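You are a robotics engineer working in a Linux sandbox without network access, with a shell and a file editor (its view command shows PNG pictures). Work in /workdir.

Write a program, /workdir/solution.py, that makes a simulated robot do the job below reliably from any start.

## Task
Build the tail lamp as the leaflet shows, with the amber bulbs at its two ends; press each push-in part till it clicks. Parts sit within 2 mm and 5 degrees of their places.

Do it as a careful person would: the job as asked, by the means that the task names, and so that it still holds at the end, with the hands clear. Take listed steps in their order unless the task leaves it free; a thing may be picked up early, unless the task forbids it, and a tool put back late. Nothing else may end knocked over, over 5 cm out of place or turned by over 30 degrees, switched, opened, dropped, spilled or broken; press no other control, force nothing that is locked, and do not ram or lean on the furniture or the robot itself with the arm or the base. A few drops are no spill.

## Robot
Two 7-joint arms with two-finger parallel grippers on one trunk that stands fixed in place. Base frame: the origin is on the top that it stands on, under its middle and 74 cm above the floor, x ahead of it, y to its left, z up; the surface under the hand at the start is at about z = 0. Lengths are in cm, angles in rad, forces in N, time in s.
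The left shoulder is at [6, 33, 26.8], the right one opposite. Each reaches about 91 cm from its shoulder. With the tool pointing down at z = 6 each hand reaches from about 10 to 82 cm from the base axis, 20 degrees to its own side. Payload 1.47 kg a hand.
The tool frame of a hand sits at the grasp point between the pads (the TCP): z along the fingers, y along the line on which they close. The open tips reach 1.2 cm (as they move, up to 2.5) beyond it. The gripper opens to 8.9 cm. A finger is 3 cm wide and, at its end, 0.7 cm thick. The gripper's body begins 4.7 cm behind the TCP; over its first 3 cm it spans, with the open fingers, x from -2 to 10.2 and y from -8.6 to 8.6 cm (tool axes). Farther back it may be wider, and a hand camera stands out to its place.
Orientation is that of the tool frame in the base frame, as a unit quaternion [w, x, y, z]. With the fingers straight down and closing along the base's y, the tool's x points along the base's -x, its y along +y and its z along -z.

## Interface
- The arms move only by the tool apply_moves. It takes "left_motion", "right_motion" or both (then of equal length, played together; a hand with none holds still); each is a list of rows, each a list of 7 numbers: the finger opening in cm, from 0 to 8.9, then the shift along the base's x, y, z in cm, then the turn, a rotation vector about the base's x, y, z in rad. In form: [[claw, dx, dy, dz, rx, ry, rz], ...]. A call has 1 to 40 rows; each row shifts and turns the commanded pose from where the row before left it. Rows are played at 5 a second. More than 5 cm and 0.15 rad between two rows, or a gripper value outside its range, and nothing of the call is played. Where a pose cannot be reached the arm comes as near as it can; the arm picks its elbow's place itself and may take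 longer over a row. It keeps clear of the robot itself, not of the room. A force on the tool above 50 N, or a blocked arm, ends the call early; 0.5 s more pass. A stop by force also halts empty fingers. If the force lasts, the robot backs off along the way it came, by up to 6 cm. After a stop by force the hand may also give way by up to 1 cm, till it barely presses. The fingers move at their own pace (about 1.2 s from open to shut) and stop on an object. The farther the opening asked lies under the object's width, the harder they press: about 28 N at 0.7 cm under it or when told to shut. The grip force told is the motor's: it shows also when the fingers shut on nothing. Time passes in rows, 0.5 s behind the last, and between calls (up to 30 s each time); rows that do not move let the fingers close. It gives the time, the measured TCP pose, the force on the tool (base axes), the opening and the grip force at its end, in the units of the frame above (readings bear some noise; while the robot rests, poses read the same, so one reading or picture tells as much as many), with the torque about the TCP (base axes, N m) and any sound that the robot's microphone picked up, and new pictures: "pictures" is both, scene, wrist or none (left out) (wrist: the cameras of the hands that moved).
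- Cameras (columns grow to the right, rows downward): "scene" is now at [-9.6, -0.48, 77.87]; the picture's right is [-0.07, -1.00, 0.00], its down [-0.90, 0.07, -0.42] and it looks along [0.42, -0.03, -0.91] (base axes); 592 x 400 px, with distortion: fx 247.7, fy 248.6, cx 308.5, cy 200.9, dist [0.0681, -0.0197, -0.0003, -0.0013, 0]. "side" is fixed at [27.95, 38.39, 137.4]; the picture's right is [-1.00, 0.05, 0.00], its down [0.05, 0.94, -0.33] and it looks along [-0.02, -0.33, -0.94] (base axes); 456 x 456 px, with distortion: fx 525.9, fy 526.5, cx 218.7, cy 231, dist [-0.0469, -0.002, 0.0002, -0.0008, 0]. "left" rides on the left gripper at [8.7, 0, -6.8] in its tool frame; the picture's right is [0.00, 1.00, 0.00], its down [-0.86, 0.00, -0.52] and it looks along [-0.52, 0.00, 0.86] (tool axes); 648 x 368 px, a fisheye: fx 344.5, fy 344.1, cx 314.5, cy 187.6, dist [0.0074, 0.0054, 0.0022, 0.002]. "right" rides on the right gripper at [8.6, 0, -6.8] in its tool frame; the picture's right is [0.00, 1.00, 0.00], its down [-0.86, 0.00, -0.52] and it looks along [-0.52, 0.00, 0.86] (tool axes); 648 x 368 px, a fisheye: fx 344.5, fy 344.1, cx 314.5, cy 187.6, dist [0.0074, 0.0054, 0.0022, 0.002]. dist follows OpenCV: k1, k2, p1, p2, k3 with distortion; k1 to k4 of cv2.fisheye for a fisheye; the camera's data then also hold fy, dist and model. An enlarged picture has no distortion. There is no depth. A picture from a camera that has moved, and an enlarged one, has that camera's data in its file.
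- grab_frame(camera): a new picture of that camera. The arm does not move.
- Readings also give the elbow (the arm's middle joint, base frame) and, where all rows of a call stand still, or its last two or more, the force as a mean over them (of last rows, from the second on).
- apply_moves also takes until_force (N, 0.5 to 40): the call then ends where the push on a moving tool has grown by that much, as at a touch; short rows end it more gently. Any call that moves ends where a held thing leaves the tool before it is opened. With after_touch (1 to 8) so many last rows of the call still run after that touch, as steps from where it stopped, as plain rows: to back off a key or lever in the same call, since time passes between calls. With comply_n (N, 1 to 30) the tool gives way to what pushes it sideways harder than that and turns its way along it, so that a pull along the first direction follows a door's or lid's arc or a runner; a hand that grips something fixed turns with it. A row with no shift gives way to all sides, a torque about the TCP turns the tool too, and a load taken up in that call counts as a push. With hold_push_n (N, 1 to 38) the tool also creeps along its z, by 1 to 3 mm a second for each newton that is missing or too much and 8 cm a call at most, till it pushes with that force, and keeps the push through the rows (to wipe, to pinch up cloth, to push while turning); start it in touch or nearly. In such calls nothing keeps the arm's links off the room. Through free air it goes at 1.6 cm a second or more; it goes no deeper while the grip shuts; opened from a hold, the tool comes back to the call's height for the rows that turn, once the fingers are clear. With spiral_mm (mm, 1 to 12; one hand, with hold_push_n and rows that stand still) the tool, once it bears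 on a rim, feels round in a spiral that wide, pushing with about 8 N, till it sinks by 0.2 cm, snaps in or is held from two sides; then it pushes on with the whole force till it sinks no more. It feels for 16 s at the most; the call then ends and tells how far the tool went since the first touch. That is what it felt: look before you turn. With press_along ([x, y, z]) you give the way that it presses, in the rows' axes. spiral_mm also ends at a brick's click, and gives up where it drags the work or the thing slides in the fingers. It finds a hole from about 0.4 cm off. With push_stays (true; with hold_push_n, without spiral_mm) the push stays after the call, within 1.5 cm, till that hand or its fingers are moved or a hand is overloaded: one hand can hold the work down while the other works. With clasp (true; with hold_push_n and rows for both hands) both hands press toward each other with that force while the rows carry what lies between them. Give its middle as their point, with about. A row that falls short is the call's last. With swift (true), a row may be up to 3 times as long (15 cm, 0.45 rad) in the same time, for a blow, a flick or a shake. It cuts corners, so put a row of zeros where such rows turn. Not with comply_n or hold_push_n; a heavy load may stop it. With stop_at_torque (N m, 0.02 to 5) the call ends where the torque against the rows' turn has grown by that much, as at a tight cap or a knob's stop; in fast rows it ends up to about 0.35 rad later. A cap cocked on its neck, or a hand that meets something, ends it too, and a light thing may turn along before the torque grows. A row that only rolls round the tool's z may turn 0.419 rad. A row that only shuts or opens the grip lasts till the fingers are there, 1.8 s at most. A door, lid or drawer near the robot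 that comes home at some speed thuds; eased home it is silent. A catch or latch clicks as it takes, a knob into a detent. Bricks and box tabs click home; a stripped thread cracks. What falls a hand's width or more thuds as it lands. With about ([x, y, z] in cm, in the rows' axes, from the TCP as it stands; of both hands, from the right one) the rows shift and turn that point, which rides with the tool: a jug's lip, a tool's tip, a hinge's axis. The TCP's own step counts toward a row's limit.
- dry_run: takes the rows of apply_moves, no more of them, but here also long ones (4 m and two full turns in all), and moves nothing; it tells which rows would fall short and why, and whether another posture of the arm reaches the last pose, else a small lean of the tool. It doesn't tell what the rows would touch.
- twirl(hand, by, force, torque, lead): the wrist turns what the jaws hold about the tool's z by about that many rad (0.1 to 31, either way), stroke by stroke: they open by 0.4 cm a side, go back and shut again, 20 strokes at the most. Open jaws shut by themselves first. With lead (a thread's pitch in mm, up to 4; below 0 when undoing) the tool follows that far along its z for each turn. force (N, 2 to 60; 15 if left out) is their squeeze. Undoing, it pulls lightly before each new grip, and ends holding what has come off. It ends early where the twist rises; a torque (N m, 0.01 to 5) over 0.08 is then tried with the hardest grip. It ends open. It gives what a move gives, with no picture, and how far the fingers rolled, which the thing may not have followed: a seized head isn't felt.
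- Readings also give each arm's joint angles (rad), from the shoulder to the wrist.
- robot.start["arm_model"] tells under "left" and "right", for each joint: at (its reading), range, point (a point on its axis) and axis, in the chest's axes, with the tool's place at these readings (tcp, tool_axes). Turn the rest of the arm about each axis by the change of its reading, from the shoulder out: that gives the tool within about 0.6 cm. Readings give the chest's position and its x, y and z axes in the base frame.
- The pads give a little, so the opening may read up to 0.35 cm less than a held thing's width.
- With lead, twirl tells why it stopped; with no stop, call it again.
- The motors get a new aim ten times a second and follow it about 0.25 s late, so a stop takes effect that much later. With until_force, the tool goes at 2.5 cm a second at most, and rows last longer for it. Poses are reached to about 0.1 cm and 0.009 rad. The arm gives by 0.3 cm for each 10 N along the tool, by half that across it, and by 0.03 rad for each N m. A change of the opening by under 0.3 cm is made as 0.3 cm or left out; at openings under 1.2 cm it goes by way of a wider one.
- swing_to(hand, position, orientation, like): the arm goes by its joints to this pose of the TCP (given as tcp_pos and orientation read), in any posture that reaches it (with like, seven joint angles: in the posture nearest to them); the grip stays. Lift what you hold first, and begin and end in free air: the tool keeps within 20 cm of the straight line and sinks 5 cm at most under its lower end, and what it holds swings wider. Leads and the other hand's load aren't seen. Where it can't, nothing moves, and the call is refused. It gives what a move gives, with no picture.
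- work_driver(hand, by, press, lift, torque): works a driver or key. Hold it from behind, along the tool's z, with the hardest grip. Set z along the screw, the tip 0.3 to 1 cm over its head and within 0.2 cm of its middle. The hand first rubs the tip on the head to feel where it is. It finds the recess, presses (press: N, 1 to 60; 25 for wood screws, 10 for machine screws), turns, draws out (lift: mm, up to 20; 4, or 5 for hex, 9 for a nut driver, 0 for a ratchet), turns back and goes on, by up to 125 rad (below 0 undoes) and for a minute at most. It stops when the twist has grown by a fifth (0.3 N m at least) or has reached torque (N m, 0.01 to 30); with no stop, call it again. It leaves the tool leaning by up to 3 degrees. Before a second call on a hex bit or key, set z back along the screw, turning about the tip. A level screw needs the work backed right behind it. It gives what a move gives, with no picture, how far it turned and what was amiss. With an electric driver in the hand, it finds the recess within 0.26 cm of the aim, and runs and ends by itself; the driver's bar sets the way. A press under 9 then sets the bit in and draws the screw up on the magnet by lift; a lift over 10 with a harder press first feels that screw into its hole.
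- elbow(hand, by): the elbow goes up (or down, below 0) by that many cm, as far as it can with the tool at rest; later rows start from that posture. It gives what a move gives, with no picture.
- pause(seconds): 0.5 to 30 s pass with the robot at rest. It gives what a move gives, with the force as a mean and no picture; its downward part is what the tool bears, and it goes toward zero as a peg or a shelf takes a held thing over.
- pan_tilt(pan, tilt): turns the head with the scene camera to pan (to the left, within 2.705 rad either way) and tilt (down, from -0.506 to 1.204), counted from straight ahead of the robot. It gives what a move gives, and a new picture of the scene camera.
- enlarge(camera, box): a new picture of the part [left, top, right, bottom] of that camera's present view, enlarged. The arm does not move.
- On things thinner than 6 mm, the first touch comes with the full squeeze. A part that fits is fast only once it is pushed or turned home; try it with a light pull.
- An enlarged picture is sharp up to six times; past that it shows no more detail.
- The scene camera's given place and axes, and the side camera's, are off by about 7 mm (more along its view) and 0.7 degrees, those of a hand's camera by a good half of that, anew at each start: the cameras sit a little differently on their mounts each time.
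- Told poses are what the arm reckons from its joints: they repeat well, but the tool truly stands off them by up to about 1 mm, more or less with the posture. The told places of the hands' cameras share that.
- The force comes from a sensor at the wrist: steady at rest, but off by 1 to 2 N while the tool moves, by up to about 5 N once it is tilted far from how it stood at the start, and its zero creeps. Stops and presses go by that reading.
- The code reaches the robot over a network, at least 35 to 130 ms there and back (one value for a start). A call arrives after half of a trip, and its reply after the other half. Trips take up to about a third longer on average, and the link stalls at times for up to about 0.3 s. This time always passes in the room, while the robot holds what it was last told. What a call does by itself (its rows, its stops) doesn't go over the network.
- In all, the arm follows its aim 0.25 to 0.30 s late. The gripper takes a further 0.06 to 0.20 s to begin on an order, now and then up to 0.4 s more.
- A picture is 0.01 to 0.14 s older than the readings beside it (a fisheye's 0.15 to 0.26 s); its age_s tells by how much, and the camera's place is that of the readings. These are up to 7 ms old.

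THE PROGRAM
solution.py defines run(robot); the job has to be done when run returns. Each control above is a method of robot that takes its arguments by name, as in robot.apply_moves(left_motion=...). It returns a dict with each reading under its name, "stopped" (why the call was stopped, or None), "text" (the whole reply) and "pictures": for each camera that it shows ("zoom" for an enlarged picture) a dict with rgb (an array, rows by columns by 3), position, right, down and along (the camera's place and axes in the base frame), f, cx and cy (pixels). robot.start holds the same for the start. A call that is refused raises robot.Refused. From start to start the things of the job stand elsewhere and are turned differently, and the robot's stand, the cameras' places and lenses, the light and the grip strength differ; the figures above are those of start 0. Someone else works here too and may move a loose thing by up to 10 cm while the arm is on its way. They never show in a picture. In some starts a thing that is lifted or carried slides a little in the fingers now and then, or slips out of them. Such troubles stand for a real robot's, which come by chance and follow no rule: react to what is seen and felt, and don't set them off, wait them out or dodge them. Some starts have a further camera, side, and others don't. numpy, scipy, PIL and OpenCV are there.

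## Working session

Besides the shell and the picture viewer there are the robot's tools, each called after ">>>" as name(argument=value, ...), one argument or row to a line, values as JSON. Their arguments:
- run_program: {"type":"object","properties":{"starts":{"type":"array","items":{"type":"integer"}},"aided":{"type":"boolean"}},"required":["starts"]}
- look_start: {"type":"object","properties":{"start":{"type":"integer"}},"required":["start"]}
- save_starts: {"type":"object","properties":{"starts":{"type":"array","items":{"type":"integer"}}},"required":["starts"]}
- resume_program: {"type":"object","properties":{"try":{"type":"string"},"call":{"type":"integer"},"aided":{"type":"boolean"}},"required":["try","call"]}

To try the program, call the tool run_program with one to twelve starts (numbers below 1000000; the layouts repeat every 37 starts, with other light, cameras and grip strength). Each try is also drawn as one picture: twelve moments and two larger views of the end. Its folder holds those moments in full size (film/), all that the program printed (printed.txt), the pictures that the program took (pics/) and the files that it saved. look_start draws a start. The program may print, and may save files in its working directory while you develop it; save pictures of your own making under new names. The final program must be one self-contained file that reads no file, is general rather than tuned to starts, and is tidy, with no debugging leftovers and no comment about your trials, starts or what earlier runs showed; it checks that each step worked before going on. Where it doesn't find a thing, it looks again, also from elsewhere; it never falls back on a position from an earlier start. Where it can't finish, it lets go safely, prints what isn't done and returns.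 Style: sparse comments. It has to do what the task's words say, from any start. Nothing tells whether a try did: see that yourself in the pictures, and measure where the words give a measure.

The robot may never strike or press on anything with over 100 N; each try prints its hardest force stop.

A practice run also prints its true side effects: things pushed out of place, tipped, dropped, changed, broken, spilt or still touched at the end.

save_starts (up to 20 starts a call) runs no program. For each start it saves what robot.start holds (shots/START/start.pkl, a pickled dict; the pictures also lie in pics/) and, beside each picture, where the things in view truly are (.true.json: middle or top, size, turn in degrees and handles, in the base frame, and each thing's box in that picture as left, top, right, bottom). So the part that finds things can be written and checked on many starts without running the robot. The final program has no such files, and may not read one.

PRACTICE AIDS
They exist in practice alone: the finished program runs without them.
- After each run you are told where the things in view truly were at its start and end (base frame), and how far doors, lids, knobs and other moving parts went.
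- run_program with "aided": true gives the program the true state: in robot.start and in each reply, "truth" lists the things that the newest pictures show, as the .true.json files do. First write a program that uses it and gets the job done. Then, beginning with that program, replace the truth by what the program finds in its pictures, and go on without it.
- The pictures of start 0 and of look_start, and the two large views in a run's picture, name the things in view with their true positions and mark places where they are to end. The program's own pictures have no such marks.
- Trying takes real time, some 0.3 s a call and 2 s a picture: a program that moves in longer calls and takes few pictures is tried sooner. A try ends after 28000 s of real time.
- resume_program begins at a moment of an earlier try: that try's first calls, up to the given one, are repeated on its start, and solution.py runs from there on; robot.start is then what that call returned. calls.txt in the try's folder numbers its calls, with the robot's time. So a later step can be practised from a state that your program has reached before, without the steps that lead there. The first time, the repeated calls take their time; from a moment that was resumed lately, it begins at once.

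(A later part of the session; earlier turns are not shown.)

>>> run_program(
  starts=[223,227,229,232,234,237,238,240,242,243,244,245],
)

```text
start 223: the program ran to its end; ended at 1797 s after 941 calls; force stops 0; side effects: none; picture: runs/039_start223/film.png
truly, at the start (base frame, cm): tail lamp housing middle [25.4, -5.7, 1.9], turned 33.0 degrees; reflector cup middle [44.5, 38.0, 1.5], turned 81.0 degrees; reflector cup middle [46.2, 22.5, 1.8], turned -54.0 degrees; reflector cup middle [34.3, 38.0, 1.5], turned -27.0 degrees; reflector cup middle [32.6, 20.4, 1.8], turned -5.0 degrees; steel collar middle [47.9, 15.7, 0.6], turned -101.0 degrees; steel collar middle [32.8, 15.4, 2.0], turned -15.0 degrees; amber bulb middle [26.2, 22.7, 2.8], turned -72.0 degrees; clear bulb middle [28.8, 33.7, 3.0], turned -90.0 degrees; clear bulb middle [32.0, 29.8, 2.8], turned -171.0 degrees; amber bulb middle [25.1, 12.9, 1.0], turned 171.0 degrees; small plate bulb middle [39.8, 15.7, 2.1], turned 75.0 degrees; red lens middle [44.8, -32.5, 3.2], turned -93.0 degrees; indicator lens middle [36.1, -27.8, 3.2], turned -116.0 degrees; indicator lens middle [47.8, -48.0, 2.8], turned -34.0 degrees; small plate lens middle [39.4, -45.7, 2.5], turned -129.0 degrees
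truly, at the end (base frame, cm): tail lamp housing middle [25.4, -5.7, 1.9], turned 33.0 degrees; reflector cup middle [27.7, -4.2, 3.7], turned -126.0 degrees; reflector cup middle [23.1, -7.1, 3.7], turned -39.0 degrees; reflector cup middle [33.2, -0.7, 3.7], turned 108.0 degrees; reflector cup middle [17.5, -10.7, 3.7], turned 27.0 degrees; steel collar middle [37.4, 2.1, 2.7], turned 111.0 degrees; steel collar middle [13.4, -13.5, 2.7], turned -117.0 degrees; amber bulb middle [17.6, -10.7, 4.8], turned 32.0 degrees; clear bulb middle [23.1, -7.2, 4.8], turned -147.0 degrees; clear bulb middle [27.7, -4.2, 4.8], turned -146.0 degrees; amber bulb middle [33.2, -0.6, 4.8], turned -147.0 degrees; small plate bulb middle [28.3, -10.1, 4.1], turned 30.0 degrees; red lens middle [25.4, -5.7, 5.1], turned -147.0 degrees; indicator lens middle [33.2, -0.6, 5.1], turned 33.0 degrees; indicator lens middle [17.6, -10.7, 5.1], turned -147.0 degrees; small plate lens middle [28.3, -10.1, 4.4], turned 32.0 degrees
Trying again: the hand would meet the robot.
Trying again: the hand would meet the robot.
Trying again: the hand would meet the robot.
The tail lamp is built.

start 227: the program ran to its end; ended at 1537 s after 795 calls; force stops 0; side effects: none; picture: runs/039_start227/film.png
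truly, at the start (base frame, cm): tail lamp housing middle [32.0, 5.7, 1.9], turned 27.0 degrees; reflector cup middle [49.0, 42.7, 1.8], turned -89.0 degrees; reflector cup middle [52.0, 34.8, 1.8], turned 62.0 degrees; reflector cup middle [42.1, 42.6, 1.8], turned -89.0 degrees; reflector cup middle [42.2, 35.6, 1.8], turned -89.0 degrees; steel collar middle [44.6, 29.0, 2.0], turned 171.0 degrees; steel collar middle [33.0, 25.0, 2.0], turned -12.0 degrees; amber bulb middle [35.3, 32.9, 3.0], turned -89.0 degrees; clear bulb middle [34.7, 45.9, 2.8], turned -41.0 degrees; clear bulb middle [35.2, 37.9, 3.0], turned -89.0 degrees; amber bulb middle [22.3, 30.7, 1.0], turned 96.0 degrees; small plate bulb middle [37.4, 29.4, 2.1], turned 28.0 degrees; red lens middle [49.9, -23.7, 3.2], turned -90.0 degrees; indicator lens middle [25.4, -37.6, 2.8], turned 149.0 degrees; indicator lens middle [41.2, -29.8, 3.2], turned -90.0 degrees; small plate lens middle [41.2, -36.6, 2.5], turned 46.0 degrees
truly, at the end (base frame, cm): tail lamp housing middle [32.0, 5.7, 1.9], turned 27.0 degrees; reflector cup middle [40.3, 9.9, 3.7], turned -145.0 degrees; reflector cup middle [23.7, 1.5, 3.7], turned 37.0 degrees; reflector cup middle [29.5, 4.4, 3.7], turned -138.0 degrees; reflector cup middle [34.5, 7.0, 3.7], turned 71.0 degrees; steel collar middle [44.7, 12.3, 2.7], turned 152.0 degrees; steel collar middle [19.2, -0.8, 2.7], turned -30.0 degrees; amber bulb middle [23.7, 1.5, 4.8], turned -153.0 degrees; clear bulb middle [34.5, 7.0, 4.8], turned -153.0 degrees; clear bulb middle [29.6, 4.5, 4.8], turned -151.0 degrees; amber bulb middle [40.3, 10.0, 4.8], turned 28.0 degrees; small plate bulb middle [34.4, 1.0, 4.1], turned -151.0 degrees; red lens middle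 [32.0, 5.7, 5.1], turned -153.0 degrees; indicator lens middle [23.7, 1.5, 5.1], turned -153.0 degrees; indicator lens middle [40.3, 10.0, 5.1], turned -153.0 degrees; small plate lens middle [34.4, 1.0, 4.4], turned 27.0 degrees
The tail lamp is built.

start 229: the program ran to its end; ended at 1617 s after 855 calls; force stops 0; side effects: none; picture: runs/039_start229/film.png
truly, at the start (base frame, cm): tail lamp housing middle [25.9, 1.3, 1.9], turned 161.0 degrees; reflector cup middle [47.7, 32.1, 1.5], turned 106.0 degrees; reflector cup middle [44.5, 24.0, 1.8], turned -127.0 degrees; reflector cup middle [33.6, 40.3, 1.8], turned 53.0 degrees; reflector cup middle [35.8, 31.2, 1.8], turned -90.0 degrees; steel collar middle [17.9, 27.8, 1.1], turned -33.0 degrees; steel collar middle [19.7, 19.0, 0.6], turned 11.0 degrees; amber bulb middle [28.8, 28.7, 3.0], turned -90.0 degrees; clear bulb middle [26.3, 41.1, 2.8], turned -105.0 degrees; clear bulb middle [28.8, 33.7, 3.0], turned -90.0 degrees; amber bulb middle [33.1, 23.0, 2.8], turned 66.0 degrees; small plate bulb middle [38.3, 21.6, 2.1], turned -36.0 degrees; red lens middle [41.4, -24.0, 3.2], turned -81.0 degrees; indicator lens middle [27.4, -21.2, 3.2], turned 48.0 degrees; indicator lens middle [33.2, -35.6, 3.2], turned -65.0 degrees; small plate lens middle [40.4, -41.9, 1.3], turned -17.0 degrees
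truly, at the end (base frame, cm): tail lamp housing middle [25.9, 1.3, 1.9], turned 161.0 degrees; reflector cup middle [28.5, 0.4, 3.7], turned 28.0 degrees; reflector cup middle [34.8, -1.7, 3.7], turned 115.0 degrees; reflector cup middle [23.3, 2.1, 3.7], turned -55.0 degrees; reflector cup middle [17.1, 4.2, 3.7], turned -178.0 degrees; steel collar middle [39.5, -3.3, 2.7], turned -27.0 degrees; steel collar middle [12.4, 5.8, 2.7], turned 105.0 degrees; amber bulb middle [34.7, -1.7, 4.8], turned -19.0 degrees; clear bulb middle [23.3, 2.2, 4.8], turned 161.0 degrees; clear bulb middle [28.5, 0.4, 4.8], turned 161.0 degrees; amber bulb middle [17.1, 4.2, 4.8], turned 161.0 degrees; small plate bulb middle [27.6, 6.3, 4.1], turned 164.0 degrees; red lens middle [25.9, 1.3, 5.1], turned -19.0 degrees; indicator lens middle [17.1, 4.2, 5.1], turned -19.0 degrees; indicator lens middle [34.7, -1.7, 5.1], turned -18.0 degrees; small plate lens middle [27.6, 6.3, 4.4], turned -19.0 degrees
Trying again: the arm did not get where it should.
The tail lamp is built.

start 232: the program ran to its end; ended at 1896 s after 982 calls; force stops 0; side effects: none; picture: runs/039_start232/film.png
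truly, at the start (base frame, cm): tail lamp housing middle [29.5, -4.9, 1.9], turned -177.0 degrees; reflector cup middle [44.2, 36.4, 1.8], turned -19.0 degrees; reflector cup middle [47.6, 21.9, 1.5], turned -76.0 degrees; reflector cup middle [35.8, 33.2, 1.8], turned -90.0 degrees; reflector cup middle [37.3, 14.3, 1.5], turned -107.0 degrees; steel collar middle [38.6, 21.4, 2.0], turned -135.0 degrees; steel collar middle [22.7, 20.3, 2.0], turned -78.0 degrees; amber bulb middle [28.8, 23.7, 3.0], turned -90.0 degrees; clear bulb middle [28.8, 33.7, 3.0], turned -90.0 degrees; clear bulb middle [26.3, 28.1, 2.8], turned 1.0 degrees; amber bulb middle [24.9, 9.7, 1.0], turned 60.0 degrees; small plate bulb middle [30.7, 13.7, 0.6], turned -6.0 degrees; red lens middle [46.1, -27.4, 3.0], turned -90.0 degrees; indicator lens middle [34.7, -26.6, 3.2], turned 89.0 degrees; indicator lens middle [34.7, -38.6, 3.2], turned -86.0 degrees; small plate lens middle [16.3, -33.3, 1.3], turned 109.0 degrees
truly, at the end (base frame, cm): tail lamp housing middle [29.5, -4.9, 1.9], turned -177.0 degrees; reflector cup middle [38.8, -4.4, 3.7], turned 83.0 degrees; reflector cup middle [32.2, -4.8, 3.7], turned -12.0 degrees; reflector cup middle [20.2, -5.4, 3.7], turned -36.0 degrees; reflector cup middle [26.8, -5.1, 3.7], turned 122.0 degrees; steel collar middle [43.8, -4.1, 2.7], turned 37.0 degrees; steel collar middle [15.2, -5.7, 2.7], turned 2.0 degrees; amber bulb middle [38.8, -4.3, 4.8], turned 5.0 degrees; clear bulb middle [32.3, -4.7, 4.8], turned -177.0 degrees; clear bulb middle [26.8, -5.0, 4.8], turned -178.0 degrees; amber bulb middle [20.2, -5.4, 4.8], turned 2.0 degrees; small plate bulb middle [29.2, 0.4, 4.1], turned -177.0 degrees; red lens middle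 [29.5, -4.9, 5.1], turned -177.0 degrees; indicator lens middle [38.8, -4.3, 5.1], turned 4.0 degrees; indicator lens middle [20.2, -5.4, 5.1], turned -177.0 degrees; small plate lens middle [29.2, 0.4, 4.4], turned -176.0 degrees
Trying again: the fingers missed the small bulb.
Trying again: the arm did not get where it should.
Putting a part down: the arm found no way.
The tail lamp is built.

start 234: the program ran to its end; ended at 1486 s after 772 calls; force stops 0; side effects: none; picture: runs/039_start234/film.png
truly, at the start (base frame, cm): tail lamp housing middle [32.6, 0.2, 1.9], turned -83.0 degrees; reflector cup middle [47.8, 38.2, 1.8], turned -90.0 degrees; reflector cup middle [47.8, 31.2, 1.8], turned -90.0 degrees; reflector cup middle [39.4, 41.7, 1.8], turned 86.0 degrees; reflector cup middle [47.5, 24.0, 1.8], turned 127.0 degrees; steel collar middle [37.3, 32.8, 2.0], turned 172.0 degrees; steel collar middle [37.0, 27.2, 2.0], turned 12.0 degrees; amber bulb middle [33.8, 28.7, 3.0], turned -90.0 degrees; clear bulb middle [31.8, 43.0, 1.9], turned 107.0 degrees; clear bulb middle [30.9, 34.5, 2.8], turned -103.0 degrees; amber bulb middle [25.3, 23.9, 2.8], turned 148.0 degrees; small plate bulb middle [40.8, 23.7, 2.3], turned -90.0 degrees; red lens middle [52.2, -31.3, 3.2], turned 67.0 degrees; indicator lens middle [40.2, -24.2, 3.2], turned -89.0 degrees; indicator lens middle [40.2, -39.2, 3.2], turned -139.0 degrees; small plate lens middle [51.6, -42.6, 2.2], turned 90.0 degrees
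truly, at the end (base frame, cm): tail lamp housing middle [32.6, 0.2, 1.9], turned -83.0 degrees; reflector cup middle [33.7, -9.0, 3.7], turned 126.0 degrees; reflector cup middle [32.2, 2.9, 3.7], turned 22.0 degrees; reflector cup middle [32.9, -2.6, 3.7], turned 142.0 degrees; reflector cup middle [31.5, 9.4, 3.7], turned -137.0 degrees; steel collar middle [30.9, 14.4, 2.7], turned -10.0 degrees; steel collar middle [34.3, -14.0, 2.7], turned -93.0 degrees; amber bulb middle [31.4, 9.4, 4.8], turned 95.0 degrees; clear bulb middle [32.2, 2.9, 4.8], turned 97.0 degrees; clear bulb middle [32.9, -2.5, 4.8], turned -83.0 degrees; amber bulb middle [33.7, -9.0, 4.8], turned -83.0 degrees; small plate bulb middle [27.3, -0.4, 4.1], turned 97.0 degrees; red lens middle [32.6, 0.2, 5.1], turned -83.0 degrees; indicator lens middle [33.7, -9.0, 5.1], turned 97.0 degrees; indicator lens middle [31.4, 9.4, 5.1], turned -83.0 degrees; small plate lens middle [27.3, -0.4, 4.4], turned -83.0 degrees
Trying again: the relay cannot be fitted as it is held.
The tail lamp is built.

start 237: the program ran to its end; ended at 1394 s after 731 calls; force stops 0; side effects: none; picture: runs/039_start237/film.png
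truly, at the start (base frame, cm): tail lamp housing middle [31.2, 7.6, 1.9], turned -1.0 degrees; reflector cup middle [42.9, 28.0, 1.8], turned 81.0 degrees; reflector cup middle [47.6, 38.0, 1.5], turned -73.0 degrees; reflector cup middle [32.5, 48.2, 1.4], turned 38.0 degrees; reflector cup middle [35.8, 36.2, 1.8], turned -90.0 degrees; steel collar middle [41.9, 48.0, 1.1], turned -41.0 degrees; steel collar middle [34.5, 23.9, 0.6], turned -159.0 degrees; amber bulb middle [28.8, 33.7, 3.0], turned -90.0 degrees; clear bulb middle [25.7, 47.9, 1.9], turned 34.0 degrees; clear bulb middle [28.8, 38.7, 3.0], turned -90.0 degrees; amber bulb middle [28.8, 28.7, 3.0], turned -90.0 degrees; small plate bulb middle [31.5, 25.3, 2.1], turned 167.0 degrees; red lens middle [46.6, -15.3, 3.0], turned -88.0 degrees; indicator lens middle [34.5, -17.7, 3.2], turned -85.0 degrees; indicator lens middle [38.0, -31.8, 3.2], turned 111.0 degrees; small plate lens middle [20.9, -17.2, 2.5], turned -172.0 degrees
truly, at the end (base frame, cm): tail lamp housing middle [31.2, 7.6, 1.9], turned -1.0 degrees; reflector cup middle [34.0, 7.5, 3.7], turned -85.0 degrees; reflector cup middle [21.9, 7.8, 3.7], turned -178.0 degrees; reflector cup middle [28.5, 7.6, 3.7], turned 129.0 degrees; reflector cup middle [40.5, 7.3, 3.7], turned 39.0 degrees; steel collar middle [16.9, 8.0, 2.7], turned -177.0 degrees; steel collar middle [45.5, 7.3, 2.7], turned 85.0 degrees; amber bulb middle [40.5, 7.4, 4.8], turned -2.0 degrees; clear bulb middle [34.0, 7.6, 4.8], turned -1.0 degrees; clear bulb middle [28.5, 7.7, 4.8], turned 178.0 degrees; amber bulb middle [21.9, 7.9, 4.8], turned -1.0 degrees; small plate bulb middle [31.1, 2.3, 4.1], turned 176.0 degrees; red lens middle [31.2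, 7.6, 5.1], turned 179.0 degrees; indicator lens middle [40.5, 7.4, 5.1], turned 179.0 degrees; indicator lens middle [21.9, 7.9, 5.1], turned -1.0 degrees; small plate lens middle [31.1, 2.3, 4.4], turned -1.0 degrees
The tail lamp is built.

start 238: the program ran to its end; ended at 1824 s after 946 calls; force stops 0; side effects: none; picture: runs/039_start238/film.png
truly, at the start (base frame, cm): tail lamp housing middle [24.6, 3.6, 1.9], turned 146.0 degrees; reflector cup middle [46.9, 46.5, 1.5], turned 45.0 degrees; reflector cup middle [44.0, 27.8, 1.8], turned 107.0 degrees; reflector cup middle [35.8, 43.2, 1.8], turned -90.0 degrees; reflector cup middle [35.8, 36.2, 1.8], turned -90.0 degrees; steel collar middle [20.5, 27.6, 2.0], turned -123.0 degrees; steel collar middle [26.0, 26.4, 2.0], turned -162.0 degrees; amber bulb middle [25.9, 37.3, 1.9], turned -136.0 degrees; clear bulb middle [28.8, 43.7, 3.0], turned -90.0 degrees; clear bulb middle [28.8, 38.7, 3.0], turned -90.0 degrees; amber bulb middle [32.4, 27.3, 2.8], turned -151.0 degrees; small plate bulb middle [35.8, 28.7, 2.3], turned -90.0 degrees; red lens middle [42.7, -22.4, 3.2], turned -93.0 degrees; indicator lens middle [18.0, -19.9, 2.9], turned -172.0 degrees; indicator lens middle [33.6, -28.0, 3.2], turned -93.0 degrees; small plate lens middle [38.8, -35.9, 2.5], turned 68.0 degrees
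truly, at the end (base frame, cm): tail lamp housing middle [24.6, 3.6, 1.9], turned 146.0 degrees; reflector cup middle [22.3, 5.1, 3.7], turned -169.0 degrees; reflector cup middle [32.3, -1.7, 3.7], turned 140.0 degrees; reflector cup middle [16.8, 8.7, 3.7], turned -162.0 degrees; reflector cup middle [26.8, 2.0, 3.7], turned -77.0 degrees; steel collar middle [36.4, -4.5, 2.7], turned 28.0 degrees; steel collar middle [12.7, 11.5, 2.7], turned -177.0 degrees; amber bulb middle [16.9, 8.8, 4.8], turned 145.0 degrees; clear bulb middle [22.3, 5.1, 4.8], turned -34.0 degrees; clear bulb middle [26.9, 2.0, 4.8], turned -34.0 degrees; amber bulb middle [32.3, -1.6, 4.8], turned 146.0 degrees; small plate bulb middle [27.5, 8.0, 4.1], turned -34.0 degrees; red lens middle [24.6, 3.6, 5.1], turned -34.0 degrees; indicator lens middle [16.9, 8.8, 5.1], turned -34.0 degrees; indicator lens middle [32.3, -1.6, 5.1], turned -34.0 degrees; small plate lens middle [27.5, 8.0, 4.4], turned -34.0 degrees
Trying again: the fingers missed the round reflector.
Trying again: the arm falls short.
Trying again: the arm falls short.
The tail lamp is built.

start 240: the program ran to its end; ended at 5366 s after 3177 calls; force stops 0; side effects: none; picture: runs/039_start240/film.png
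truly, at the start (base frame, cm): tail lamp housing middle [35.5, 2.2, 1.9], turned -88.0 degrees; reflector cup middle [47.8, 38.2, 1.8], turned -90.0 degrees; reflector cup middle [49.7, 25.7, 1.8], turned 114.0 degrees; reflector cup middle [40.8, 38.2, 1.8], turned -90.0 degrees; reflector cup middle [40.8, 31.2, 1.8], turned -90.0 degrees; steel collar middle [35.4, 31.3, 2.0], turned 165.0 degrees; steel collar middle [47.4, 33.2, 2.0], turned -169.0 degrees; amber bulb middle [24.5, 26.8, 2.8], turned 15.0 degrees; clear bulb middle [35.2, 41.6, 2.8], turned 158.0 degrees; clear bulb middle [35.7, 37.3, 2.8], turned 23.0 degrees; amber bulb middle [31.7, 21.8, 2.8], turned -114.0 degrees; small plate bulb middle [38.9, 25.0, 2.1], turned 89.0 degrees; red lens middle [52.6, -34.5, 3.1], turned -140.0 degrees; indicator lens middle [38.1, -23.6, 3.2], turned 19.0 degrees; indicator lens middle [39.1, -32.2, 3.2], turned -97.0 degrees; small plate lens middle [22.1, -24.1, 1.3], turned -67.0 degrees
truly, at the end (base frame, cm): tail lamp housing middle [35.5, 2.2, 1.9], turned -88.0 degrees; reflector cup middle [35.7, -0.6, 3.7], turned -87.0 degrees; reflector cup middle [35.2, 11.4, 3.7], turned 17.0 degrees; reflector cup middle [35.9, -7.1, 3.7], turned -82.0 degrees; reflector cup middle [35.4, 4.9, 3.7], turned -37.0 degrees; steel collar middle [36.1, -12.2, 2.7], turned 126.0 degrees; steel collar middle [35.0, 16.5, 2.7], turned -167.0 degrees; amber bulb middle [35.9, -7.1, 4.8], turned 92.0 degrees; clear bulb middle [35.7, -0.6, 4.8], turned 92.0 degrees; clear bulb middle [35.4, 4.9, 4.8], turned -87.0 degrees; amber bulb middle [35.2, 11.5, 4.8], turned -88.0 degrees; small plate bulb middle [30.2, 1.9, 4.1], turned -88.0 degrees; red lens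 middle [35.5, 2.2, 5.1], turned 93.0 degrees; indicator lens middle [35.2, 11.5, 5.1], turned -88.0 degrees; indicator lens middle [35.9, -7.1, 5.1], turned 92.0 degrees; small plate lens middle [30.2, 1.9, 4.4], turned 93.0 degrees
Trying again: the relay slipped out.
Trying again: a relay is not in sight.
Trying again: a relay is not in sight.
Trying again: a relay is not in sight.
Trying again: the relay is not where it was.
Trying again: a relay is not in sight.
Trying again: the relay is not where it was.
Trying again: a relay is not in sight.
Trying again: the relay is not where it was.
Trying again: a relay is not in sight.
Trying again: the relay is not where it was.
Trying again: a relay is not in sight.
Trying again: the relay is not where it was.
Trying again: a relay is not in sight.
Trying again: a relay is not in sight.
Trying again: a relay is not in sight.
Trying again: the relay is not where it was.
Trying again: a relay is not in sight.
Trying again: the relay is not where it was.
Not fitted: relay.

start 242: the program ran to its end; ended at 1462 s after 781 calls; force stops 0; side effects: none; picture: runs/039_start242/film.png
truly, at the start (base frame, cm): tail lamp housing middle [29.0, -3.9, 1.9], turned -41.0 degrees; reflector cup middle [42.8, 33.2, 1.8], turned -90.0 degrees; reflector cup middle [48.0, 21.9, 1.4], turned 30.0 degrees; reflector cup middle [35.8, 33.2, 1.8], turned -90.0 degrees; reflector cup middle [35.8, 26.2, 1.8], turned -90.0 degrees; steel collar middle [29.6, 15.4, 2.0], turned -43.0 degrees; steel collar middle [41.3, 27.6, 2.0], turned 119.0 degrees; amber bulb middle [19.0, 22.5, 2.8], turned 90.0 degrees; clear bulb middle [30.1, 36.5, 2.8], turned -11.0 degrees; clear bulb middle [28.8, 28.7, 3.0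], turned -90.0 degrees; amber bulb middle [24.8, 15.5, 2.8], turned -5.0 degrees; small plate bulb middle [35.0, 20.9, 2.1], turned 164.0 degrees; red lens middle [42.3, -32.3, 3.2], turned -90.0 degrees; indicator lens middle [41.9, -44.9, 3.2], turned 178.0 degrees; indicator lens middle [30.4, -30.4, 3.2], turned 102.0 degrees; small plate lens middle [32.9, -48.1, 2.2], turned -88.0 degrees
truly, at the end (base frame, cm): tail lamp housing middle [29.0, -3.9, 1.9], turned -41.0 degrees; reflector cup middle [31.0, -5.7, 3.7], turned -167.0 degrees; reflector cup middle [21.9, 2.2, 3.7], turned -14.0 degrees; reflector cup middle [35.9, -10.1, 3.7], turned -145.0 degrees; reflector cup middle [26.9, -2.1, 3.7], turned -23.0 degrees; steel collar middle [39.7, -13.4, 2.7], turned 166.0 degrees; steel collar middle [18.2, 5.5, 2.7], turned 124.0 degrees; amber bulb middle [22.0, 2.2, 4.8], turned 139.0 degrees; clear bulb middle [31.0, -5.7, 4.8], turned 139.0 degrees; clear bulb middle [26.9, -2.1, 4.8], turned 139.0 degrees; amber bulb middle [36.0, -10.0, 4.8], turned 138.0 degrees; small plate bulb middle [25.5, -7.9, 4.1], turned 138.0 degrees; red lens middle [29.0, -3.9, 5.1], turned -41.0 degrees; indicator lens middle [22.0, 2.2, 5.1], turned 139.0 degrees; indicator lens middle [36.0, -10.0, 5.1], turned 139.0 degrees; small plate lens middle [25.5, -7.9, 4.4], turned -41.0 degrees
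Trying again: the red lens cannot be fitted as it is held.
Putting a part down: the hand met something on its way down.
The tail lamp is built.

start 243: the program ran to its end; ended at 1348 s after 732 calls; force stops 0; side effects: none; picture: runs/039_start243/film.png
truly, at the start (base frame, cm): tail lamp housing middle [29.9, 0.3, 1.9], turned 134.0 degrees; reflector cup middle [49.5, 41.1, 1.8], turned -16.0 degrees; reflector cup middle [52.6, 29.8, 1.5], turned -48.0 degrees; reflector cup middle [40.8, 38.2, 1.8], turned -90.0 degrees; reflector cup middle [40.8, 31.2, 1.8], turned -90.0 degrees; steel collar middle [23.9, 26.2, 2.0], turned 176.0 degrees; steel collar middle [43.3, 20.8, 2.0], turned -162.0 degrees; amber bulb middle [32.1, 27.2, 2.8], turned -27.0 degrees; clear bulb middle [31.7, 39.9, 2.8], turned 14.0 degrees; clear bulb middle [36.6, 30.7, 1.9], turned 49.0 degrees; amber bulb middle [31.6, 21.8, 2.8], turned 57.0 degrees; small plate bulb middle [50.5, 21.9, 2.1], turned 4.0 degrees; red lens middle [47.9, -26.1, 3.2], turned -86.0 degrees; indicator lens middle [40.0, -40.2, 3.2], turned -170.0 degrees; indicator lens middle [31.2, -31.1, 3.2], turned -90.0 degrees; small plate lens middle [38.2, -28.3, 2.5], turned -107.0 degrees
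truly, at the end (base frame, cm): tail lamp housing middle [29.9, 0.3, 1.9], turned 134.0 degrees; reflector cup middle [36.4, -6.5, 3.7], turned 1.0 degrees; reflector cup middle [31.9, -1.7, 3.7], turned -30.0 degrees; reflector cup middle [23.5, 7.0, 3.7], turned -62.0 degrees; reflector cup middle [28.0, 2.3, 3.7], turned -157.0 degrees; steel collar middle [20.0, 10.7, 2.7], turned 170.0 degrees; steel collar middle [39.8, -10.0, 2.7], turned -169.0 degrees; amber bulb middle [36.3, -6.4, 4.8], turned -45.0 degrees; clear bulb middle [31.8, -1.7, 4.8], turned 133.0 degrees; clear bulb middle [28.0, 2.3, 4.8], turned -47.0 degrees; amber bulb middle [23.5, 7.0, 4.8], turned -46.0 degrees; red lens middle [29.9, 0.3, 5.1], turned -46.0 degrees; indicator lens middle [36.3, -6.4, 5.1], turned -46.0 degrees; indicator lens middle [23.5, 7.0, 5.1], turned 134.0 degrees; small plate lens middle [33.7, 4.0, 4.4], turned -46.0 degrees; red reflex disc middle [29.7, 8.2, 2.8], turned -103.0 degrees
The tail lamp is built.

start 244: the program ran to its end; ended at 1477 s after 783 calls; force stops 0; side effects: none; picture: runs/039_start244/film.png
truly, at the start (base frame, cm): tail lamp housing middle [32.6, 4.6, 1.9], turned -90.0 degrees; reflector cup middle [46.0, 45.3, 1.8], turned 39.0 degrees; reflector cup middle [42.8, 36.2, 1.8], turned -90.0 degrees; reflector cup middle [42.2, 28.7, 1.8], turned 113.0 degrees; reflector cup middle [19.8, 31.8, 1.8], turned 125.0 degrees; steel collar middle [19.2, 24.0, 0.6], turned 34.0 degrees; steel collar middle [33.0, 43.8, 2.0], turned 146.0 degrees; amber bulb middle [28.8, 33.7, 3.0], turned -90.0 degrees; clear bulb middle [28.8, 43.7, 3.0], turned -90.0 degrees; clear bulb middle [26.8, 39.2, 2.8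], turned -75.0 degrees; amber bulb middle [26.1, 23.6, 1.1], turned -3.0 degrees; small plate bulb middle [33.5, 31.5, 2.1], turned -92.0 degrees; red lens middle [42.3, -22.3, 3.2], turned -90.0 degrees; indicator lens middle [33.5, -17.3, 3.2], turned 39.0 degrees; indicator lens middle [17.4, -23.3, 2.9], turned 112.0 degrees; small plate lens middle [34.1, -35.1, 2.5], turned -132.0 degrees
truly, at the end (base frame, cm): tail lamp housing middle [32.6, 4.6, 1.9], turned -90.0 degrees; reflector cup middle [32.6, 13.8, 3.7], turned -149.0 degrees; reflector cup middle [32.6, -4.8, 3.7], turned -82.0 degrees; reflector cup middle [32.6, 1.8, 3.7], turned 55.0 degrees; reflector cup middle [32.7, 7.3, 3.7], turned 178.0 degrees; steel collar middle [32.7, -9.8, 2.7], turned -92.0 degrees; steel collar middle [32.6, 18.9, 2.7], turned 35.0 degrees; amber bulb middle [32.6, 13.9, 4.8], turned -89.0 degrees; clear bulb middle [32.6, 1.8, 4.8], turned 90.0 degrees; clear bulb middle [32.6, 7.3, 4.8], turned -90.0 degrees; amber bulb middle [32.6, -4.7, 4.8], turned -89.0 degrees; small plate bulb middle [27.3, 4.5, 4.1], turned -90.0 degrees; red lens middle [32.6, 4.6, 5.1], turned 90.0 degrees; indicator lens middle [32.6, -4.7, 5.1], turned 90.0 degrees; indicator lens middle [32.6, 13.9, 5.1], turned 90.0 degrees; small plate lens middle [27.3, 4.5, 4.4], turned 90.0 degrees
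Trying again: the arm did not get where it should.
The tail lamp is built.

start 245: the program ran to its end; ended at 2484 s after 912 calls; force stops 0; side effects: none; picture: runs/039_start245/film.png
truly, at the start (base frame, cm): tail lamp housing middle [24.6, 1.7, 1.9], turned -169.0 degrees; reflector cup middle [37.8, 43.2, 1.8], turned -90.0 degrees; reflector cup middle [41.5, 31.9, 1.8], turned 161.0 degrees; reflector cup middle [30.8, 43.2, 1.8], turned -90.0 degrees; reflector cup middle [30.8, 36.2, 1.8], turned -90.0 degrees; steel collar middle [36.4, 28.1, 2.0], turned -2.0 degrees; steel collar middle [35.2, 24.6, 1.1], turned 74.0 degrees; amber bulb middle [22.0, 33.4, 2.8], turned 125.0 degrees; clear bulb middle [23.8, 43.7, 3.0], turned -90.0 degrees; clear bulb middle [27.3, 38.6, 1.9], turned 93.0 degrees; amber bulb middle [21.5, 25.8, 2.8], turned -42.0 degrees; small plate bulb middle [28.1, 26.2, 2.1], turned -25.0 degrees; red lens middle [39.4, -21.2, 3.2], turned -90.0 degrees; indicator lens middle [29.5, -22.0, 3.2], turned -57.0 degrees; indicator lens middle [34.5, -36.6, 3.0], turned -121.0 degrees; small plate lens middle [17.0, -38.7, 1.3], turned -18.0 degrees
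truly, at the end (base frame, cm): tail lamp housing middle [24.6, 1.7, 1.9], turned -169.0 degrees; reflector cup middle [27.4, 2.2, 3.7], turned 119.0 degrees; reflector cup middle [33.8, 3.4, 3.7], turned -80.0 degrees; reflector cup middle [21.9, 1.2, 3.7], turned 28.0 degrees; reflector cup middle [15.5, 0.0, 3.7], turned -98.0 degrees; steel collar middle [36.4, 28.1, 2.0], turned -2.0 degrees; steel collar middle [35.2, 24.6, 1.1], turned 74.0 degrees; amber bulb middle [33.8, 3.4, 4.8], turned -169.0 degrees; clear bulb middle [27.3, 2.2, 4.8], turned 10.0 degrees; clear bulb middle [21.9, 1.2, 4.8], turned 12.0 degrees; amber bulb middle [15.5, 0.0, 4.8], turned 9.0 degrees; small plate bulb middle [23.7, 6.9, 4.1], turned -168.0 degrees; red lens middle [24.6, 1.7, 5.1], turned 11.0 degrees; indicator lens middle [15.5, 0.0, 5.1], turned 11.0 degrees; indicator lens middle [33.8, 3.4, 5.1], turned -170.0 degrees; small plate lens middle [11.5, -46.4, 1.3], turned 5.0 degrees
Trying again: a pose is out of reach.
Trying again: a pose is out of reach.
Not fitted: small lens, round reflector, round reflector, grommet, grommet, steel collar, steel collar, relay.
```

```bash
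cd /workdir && ls runs/039_start240 runs/039_start240/film | head -40; ls runs/039_start240/pics | wc -l; head -5 runs/039_start240/calls.txt; sed -n 1,400p src/g_cell.py
```

```text
runs/039_start240:
calls.txt
film
film.png
pics
printed.txt
solution.py

runs/039_start240/film:
00_0s.png
01_87s.png
02_255s.png
03_510s.png
04_871s.png
05_1330s.png
06_1828s.png
07_2779s.png
08_3245s.png
09_3786s.png
10_4655s.png
11_5366s.png
1852
1 2.3 s swing_to
2 4.3 s swing_to
3 4.5 s enlarge
4 4.6 s enlarge
5 7.2 s swing_to


# ---------------------------------------------------------------- looking

ZONES = {"left": np.array([33.0, 31, 1]), "right": np.array([33.0, -29, 1])}
ELSEWHERE = [np.array([x, y, 1.0]) for y in (0, 16, -16, 44, -42) for x in (22, 46)]


def spread(side, stands, target):
    """How far apart the directions lie from which the hand's camera sees the target in these postures."""
    if len(stands) < 2:
        return 0
    origins, axes = links(side, np.array(stands))
    ways = unit(origins[:, 3] + axes[:, 3] @ CAMERA[:3, 3] - target)
    return np.linalg.svd(ways - ways.mean(0))[1][:2].sum() / 2


class Cell:
    """The robot, and what it knows of the table."""

    def __init__(self, robot):
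        self.robot, self.state = robot, robot.start
        self.room, self.random = Room(), np.random.default_rng(0)
        self.arms = {side: Arm(self, side) for side in SHOULDER}
        self.housing, self.fixtures = pose(), []
        self.loose, self.fitted, self.phantoms, self.doubtful = [], [], [], []
        self.relief, self.fixed = np.zeros(CELLS, np.float32), np.zeros(CELLS, np.float32)
        self.dropped, self.sounds = {}, []

    def ask(self, name, **arguments):
        try:
            return getattr(self.robot, name)(**arguments)
        except self.robot.Refused as refused:
            raise Refusal(f"{name} was refused: {refused}") from None

    def call(self, name, **arguments):
        """Makes a call, keeps its readings, and checks that what was held is still held."""
        self.state = {**self.state, "heard": None, "stopped": None, **self.ask(name, **arguments)}
        self.sounds += re.findall("snap|click|pop", str(self.state["heard"]))
        for arm in self.arms.values():
            if arm.part and (arm.width < (arm.claw + arm.span) / 2 - 0.05 or not arm.squeezing):
                kind, arm.part = arm.part.kind, None
                self.dropped[kind] = arm.tool[:3, 3] * (1, 1, 0) + Z
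                raise Trouble(f"the {kind.name} slipped out", self.dropped[kind])
        return self.state

    @property
    def parts(self):
        return self.loose + [Part(p.kind, self.housing @ p.pose) for p in self.fitted]

    @property
    def floor(self):
        """The height over which the hands may travel."""
        return 0.7 + max([6.0] + [p.top for p in self.parts])

    def skyline(self, places, sizes):
        """The height of what stands under balls of these sizes."""
        heights = np.full(places.shape[:-1], 4.3)
        for part in self.parts:
            if part.top > 4:
                near = norm((places - part.middle)[..., :2]) < sizes + part.kind.shape.radius
                heights = np.maximum(heights, near * (part.top + 0.3))
        return heights

    def terrain(self, *without, margin=0.15):
        things = [(HOUSING, self.housing)] + [p.thing for p in self.parts + self.doubtful if p not in without]
        return Terrain(stamp(np.maximum(self.relief, self.fixed), things), margin)

    @staticmethod
    def use(arm):
        arm.other.park()
        return arm

    def picture(self, arm, target, radius):
        lens = self.robot.start["pictures"][arm.side]
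        seen = move(inv(arm.tool @ CAMERA @ arm.mount), target)
        size = np.array(lens["rgb"].shape[1::-1])
        half = np.clip(lens["f"] * radius / norm(seen), size[1] / 12, size[1] / 2)
        middle = np.array([lens["cx"], lens["cy"]]) + lens["f"] * np.arctan2(norm(seen[:2]), seen[2]) * unit(seen[:2])
        middle = np.clip(middle, half, size - half)
        picture = self.call("enlarge", camera=arm.side, box=np.r_[middle - half, middle + half].tolist())["pictures"]["zoom"]
        arm.offset = arm.offset + picture["position"] - (arm.tool @ CAMERA)[:3, 3]
        fingers = (finger_shape(arm.width), arm.tool)
        return View(picture, arm.mount, arm.white).without([fingers], 0.1 if arm.mount[0, 3] else 0.8).without(self.fixtures, 0.3)

    def arms_for(self, place, side="left"):
        """Both arms, the one on that side of the table first."""
        arm = self.arms[side if abs(place[1]) < 12 else "left" if place[1] > 0 else "right"]
        return arm, arm.other

    def look_round(self, arms, target, distance, count, radius, slant=0.0, without=()):
        """Pictures of a place from several sides, and which of these arms took them."""
        terrain, options = self.terrain(*without), []
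        for arm in arms:
            options.append((arm, Planner(arm, terrain).viewpoints(target, distance, count, slant=slant)))
            if spread(arm.side, options[-1][1], target) > 0.42:
                break
        arm, stands = max(options, key=lambda o: spread(o[0].side, o[1], target))
        self.use(arm).rise()
        if not arm.part:
            arm.grip(OPEN)
        views = []
        for q in stands:
            try:
                arm.swing(q)
            except NoWay:
                continue
            self.call("pause", seconds=0.5)
            views.append(self.picture(arm, target, radius))
        if len(views) < 2:
            raise Trouble("there is no good view of a place")
        return arm, views

    def get_bearings(self):
        """Finds the room and the housing from the head, then sets each hand's camera right against the housing."""
        for arm in sorted(self.arms.values(), key=lambda a: -a.tool[1, 3] * SHOULDER[a.side][1]):
            arm.park()
        lens = self.robot.start["pictures"]["scene"]
        middle = View(lens).project(np.array([36.0, 0, 0]))
        size = np.array(lens["rgb"].shape[1::-1])
        boxes = (np.r_[0, 0, size], np.r_[middle - 0.22 * size, middle + 0.22 * size].clip(0, np.r_[size, size]))
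        pictures = [self.call("enlarge", camera="scene", box=box.tolist())["pictures"]["zoom"] for box in boxes]
        whole, near = (View(picture, white=balance([View(pictures[1])])) for picture in pictures)
        measure_room(self.room, whole, near)
        rough = self.housing = spot_housing(near, (33, 0), (17, 17), np.arange(0, TAU, 0.04))
        if rough is None:
            raise Trouble("the housing is not in sight")
        for arm in (self.arms["right"], self.arms["left"]):
            arm.mount, arm.white = np.eye(4), np.zeros(3)
            _, views = self.look_round([arm], move(self.housing, 3 * Z), 29, 4, 99)
            found = calibrate(views, self.housing, arm.width)
            if found is None:
                raise Trouble("the housing is not where it was")
            arm.white, (arm.mount, self.housing) = balance(views), found
        dx, dy = self.housing[:2, 3] - rough[:2, 3]
        self.room.right, self.room.back = self.room.right + dy, self.room.back + dx
        self.room.leaflet = shifted(self.room.leaflet, (dx - 0.3, dy, 0))
        self.fixtures = fixtures(self.room)
        stamp(self.fixed, self.fixtures)

    def missing(self, kind):
        held = [arm.part for arm in self.arms.values() if arm.part]
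        return len(kind.seats) - sum(part.kind is kind for part in self.parts + held)

    def free_places(self, places, kind, known):
        room = self.room
        return [p for p in places if room.gap(p + Z, 0) > 0.5 and gap_to_robot(p, 0.2) > 0 and p[1] < room.left - 1
                and not any(o.kind is kind and norm(o.middle - p) < 1.5 for o in self.phantoms)
                and not any(s.depth(move(inv(o.pose), p[None]))[0] > -0.2 for o in known for s in o.kind.shape.solids)]

    def survey(self, middle, distance, kinds=LEAFLET_ORDER, over_housing=False):
        """Looks at a stretch of the table: forgets the parts that have gone from it, and finds those that are missing."""
        _, views = self.look_round(self.arms_for(middle), middle, distance, 4, 99)
        bare = [view.without([(HOUSING, self.housing)], 0.3) for view in views]
        for part in list(self.loose):
            in_sight = sum(view.sees(view.project(part.middle)) for view in bare) > 2
            if in_sight and settle(bare, part.kind, part.pose, False).score < 0.25:
                self.loose.remove(part)
        half = 0.63 * distance
        for kind in PLAINEST_FIRST:
            n, seen, known = self.missing(kind), views if over_housing else bare, self.parts
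            if n > 0 and kind in kinds:
                places = blobs(seen, kind, middle[:2], (half, half), n + 25, 9.0 if over_housing else 4.4)
                found = find(seen, kind, self.free_places(places, kind, known)[:n + 7], known, self.housing)
                least = 0.2 + 0.05 * min(sum(part.kind is kind for part in self.phantoms), 3)
                self.loose += [part for part in found[:n] if part.score > least]
                self.doubtful += [part for part in found[n:] if part.score > 0.22 and not over_housing]
        self.doubtful = [part for part in self.doubtful if not any(part.overlaps(other) for other in self.parts)]
        carve(self.relief, [view.without([p.thing for p in self.parts], 0.1) for view in bare], middle, half)

    def search(self, kind):
        """Looks for a part that is missing, first where it was dropped or belongs."""
        first, wanted = self.dropped.pop(kind, ZONES[kind.side]), self.missing(kind)
        places = [(first, 30), (ZONES[kind.side], 40)] + [(p, 32) for p in sorted(ELSEWHERE, key=lambda p: norm(p - first))]
        while self.missing(kind) >= max(wanted, 1):
            if not places:
                self.phantoms.clear()
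                raise Trouble(f"a {kind.name} is not in sight")
            middle, distance = places.pop(0)
            self.survey(middle, distance, over_housing=norm(middle - self.housing[:3, 3]) < 26)

    def inspect(self, part):
        """Measures a part, and what stands round it, from close by."""
        kind, place = part.kind, part.middle
        radius, slant = kind.shape.radius + 4, 0.4 * (kind is RELAY)
        arm, views = self.look_round(self.arms_for(place, kind.side), place, 15 + radius, 3, radius, slant, [part])
        others = [p for p in self.parts if p is not part]
        found = find(views, kind, [place], [p for p in others if p.kind is kind or p in self.loose], self.housing, [part.pose])
        if not found or found[0].score < 0.3:
            places = self.free_places(blobs(views, kind, place[:2], (5, 5), 3, place[2] + 2), kind, others)
            found = sorted(found + find(views, kind, places, others, self.housing), key=lambda p: -p.score)
        if not found or found[0].score < 0.22:
            self.loose.remove(part)
            self.phantoms.append(part)
            raise Trouble(f"the {kind.name} is not where it was", place)
        part.pose = found[0].pose
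        if kind.marks:
            stances = [part] + [settle(views, kind, part.pose @ flip) for flip in kind.flips]
            part.pose = max(stances, key=lambda stance: best_twin(views, stance)).pose
        if kind is COLLAR:  # Its head is thin, so its height has to be exact.
            lowest = move(part.pose, kind.shape.corners)[:, 2].min()
            on_plate = (np.abs(move(inv(self.housing), place)[:2]) < PLATE[:2]).all()
            error = lowest - (lowest > 0.5) * (PLATE[2] if on_plate else TRAY_TOP)
            part.pose = shifted(part.pose, -Z * error * (abs(error) < 0.3))
            part.sheathed = tilt(part.pose) < 0.3 and agreement(views, [(COLLAR_STEM, None)], part.pose, 0.06) < 0.47
        for other in self.loose:
            if other is not part and norm(other.middle - part.middle) < radius:
                again = settle(views, other.kind, other.pose, False)
                other.pose = again.pose if again.score > 0.45 else other.pose
        self.doubtful = [p for p in self.doubtful if norm(p.middle - place) > radius + p.kind.shape.radius
                         or not p.overlaps(part) and settle(views, p.kind, p.pose, False).score > 0.4]
        things = [(HOUSING, self.housing)] + [p.thing for p in self.parts]
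        carve(self.relief, [view.without(things, 0.08) for view in views], part.middle, radius)
        return arm, views

    def refind_housing(self, arm):
        _, views = self.look_round([arm], move(self.housing, 2 * Z), 36, 3, 99)
        if arm.part:
            views = [view.without([(arm.part.kind.shape, view.told @ inv(CAMERA) @ arm.part.pose)], 0.3) for view in views]
        starts = [self.housing] + [spot_plate(view, self.housing)[1] for view in views]
        T, score = max((refit_housing(views, T, 3 * Z) for T in starts), key=lambda f: f[1])
        if score < 0.2:
            raise Trouble("the housing is not in sight")
        self.housing = flat_on_table(T)
```

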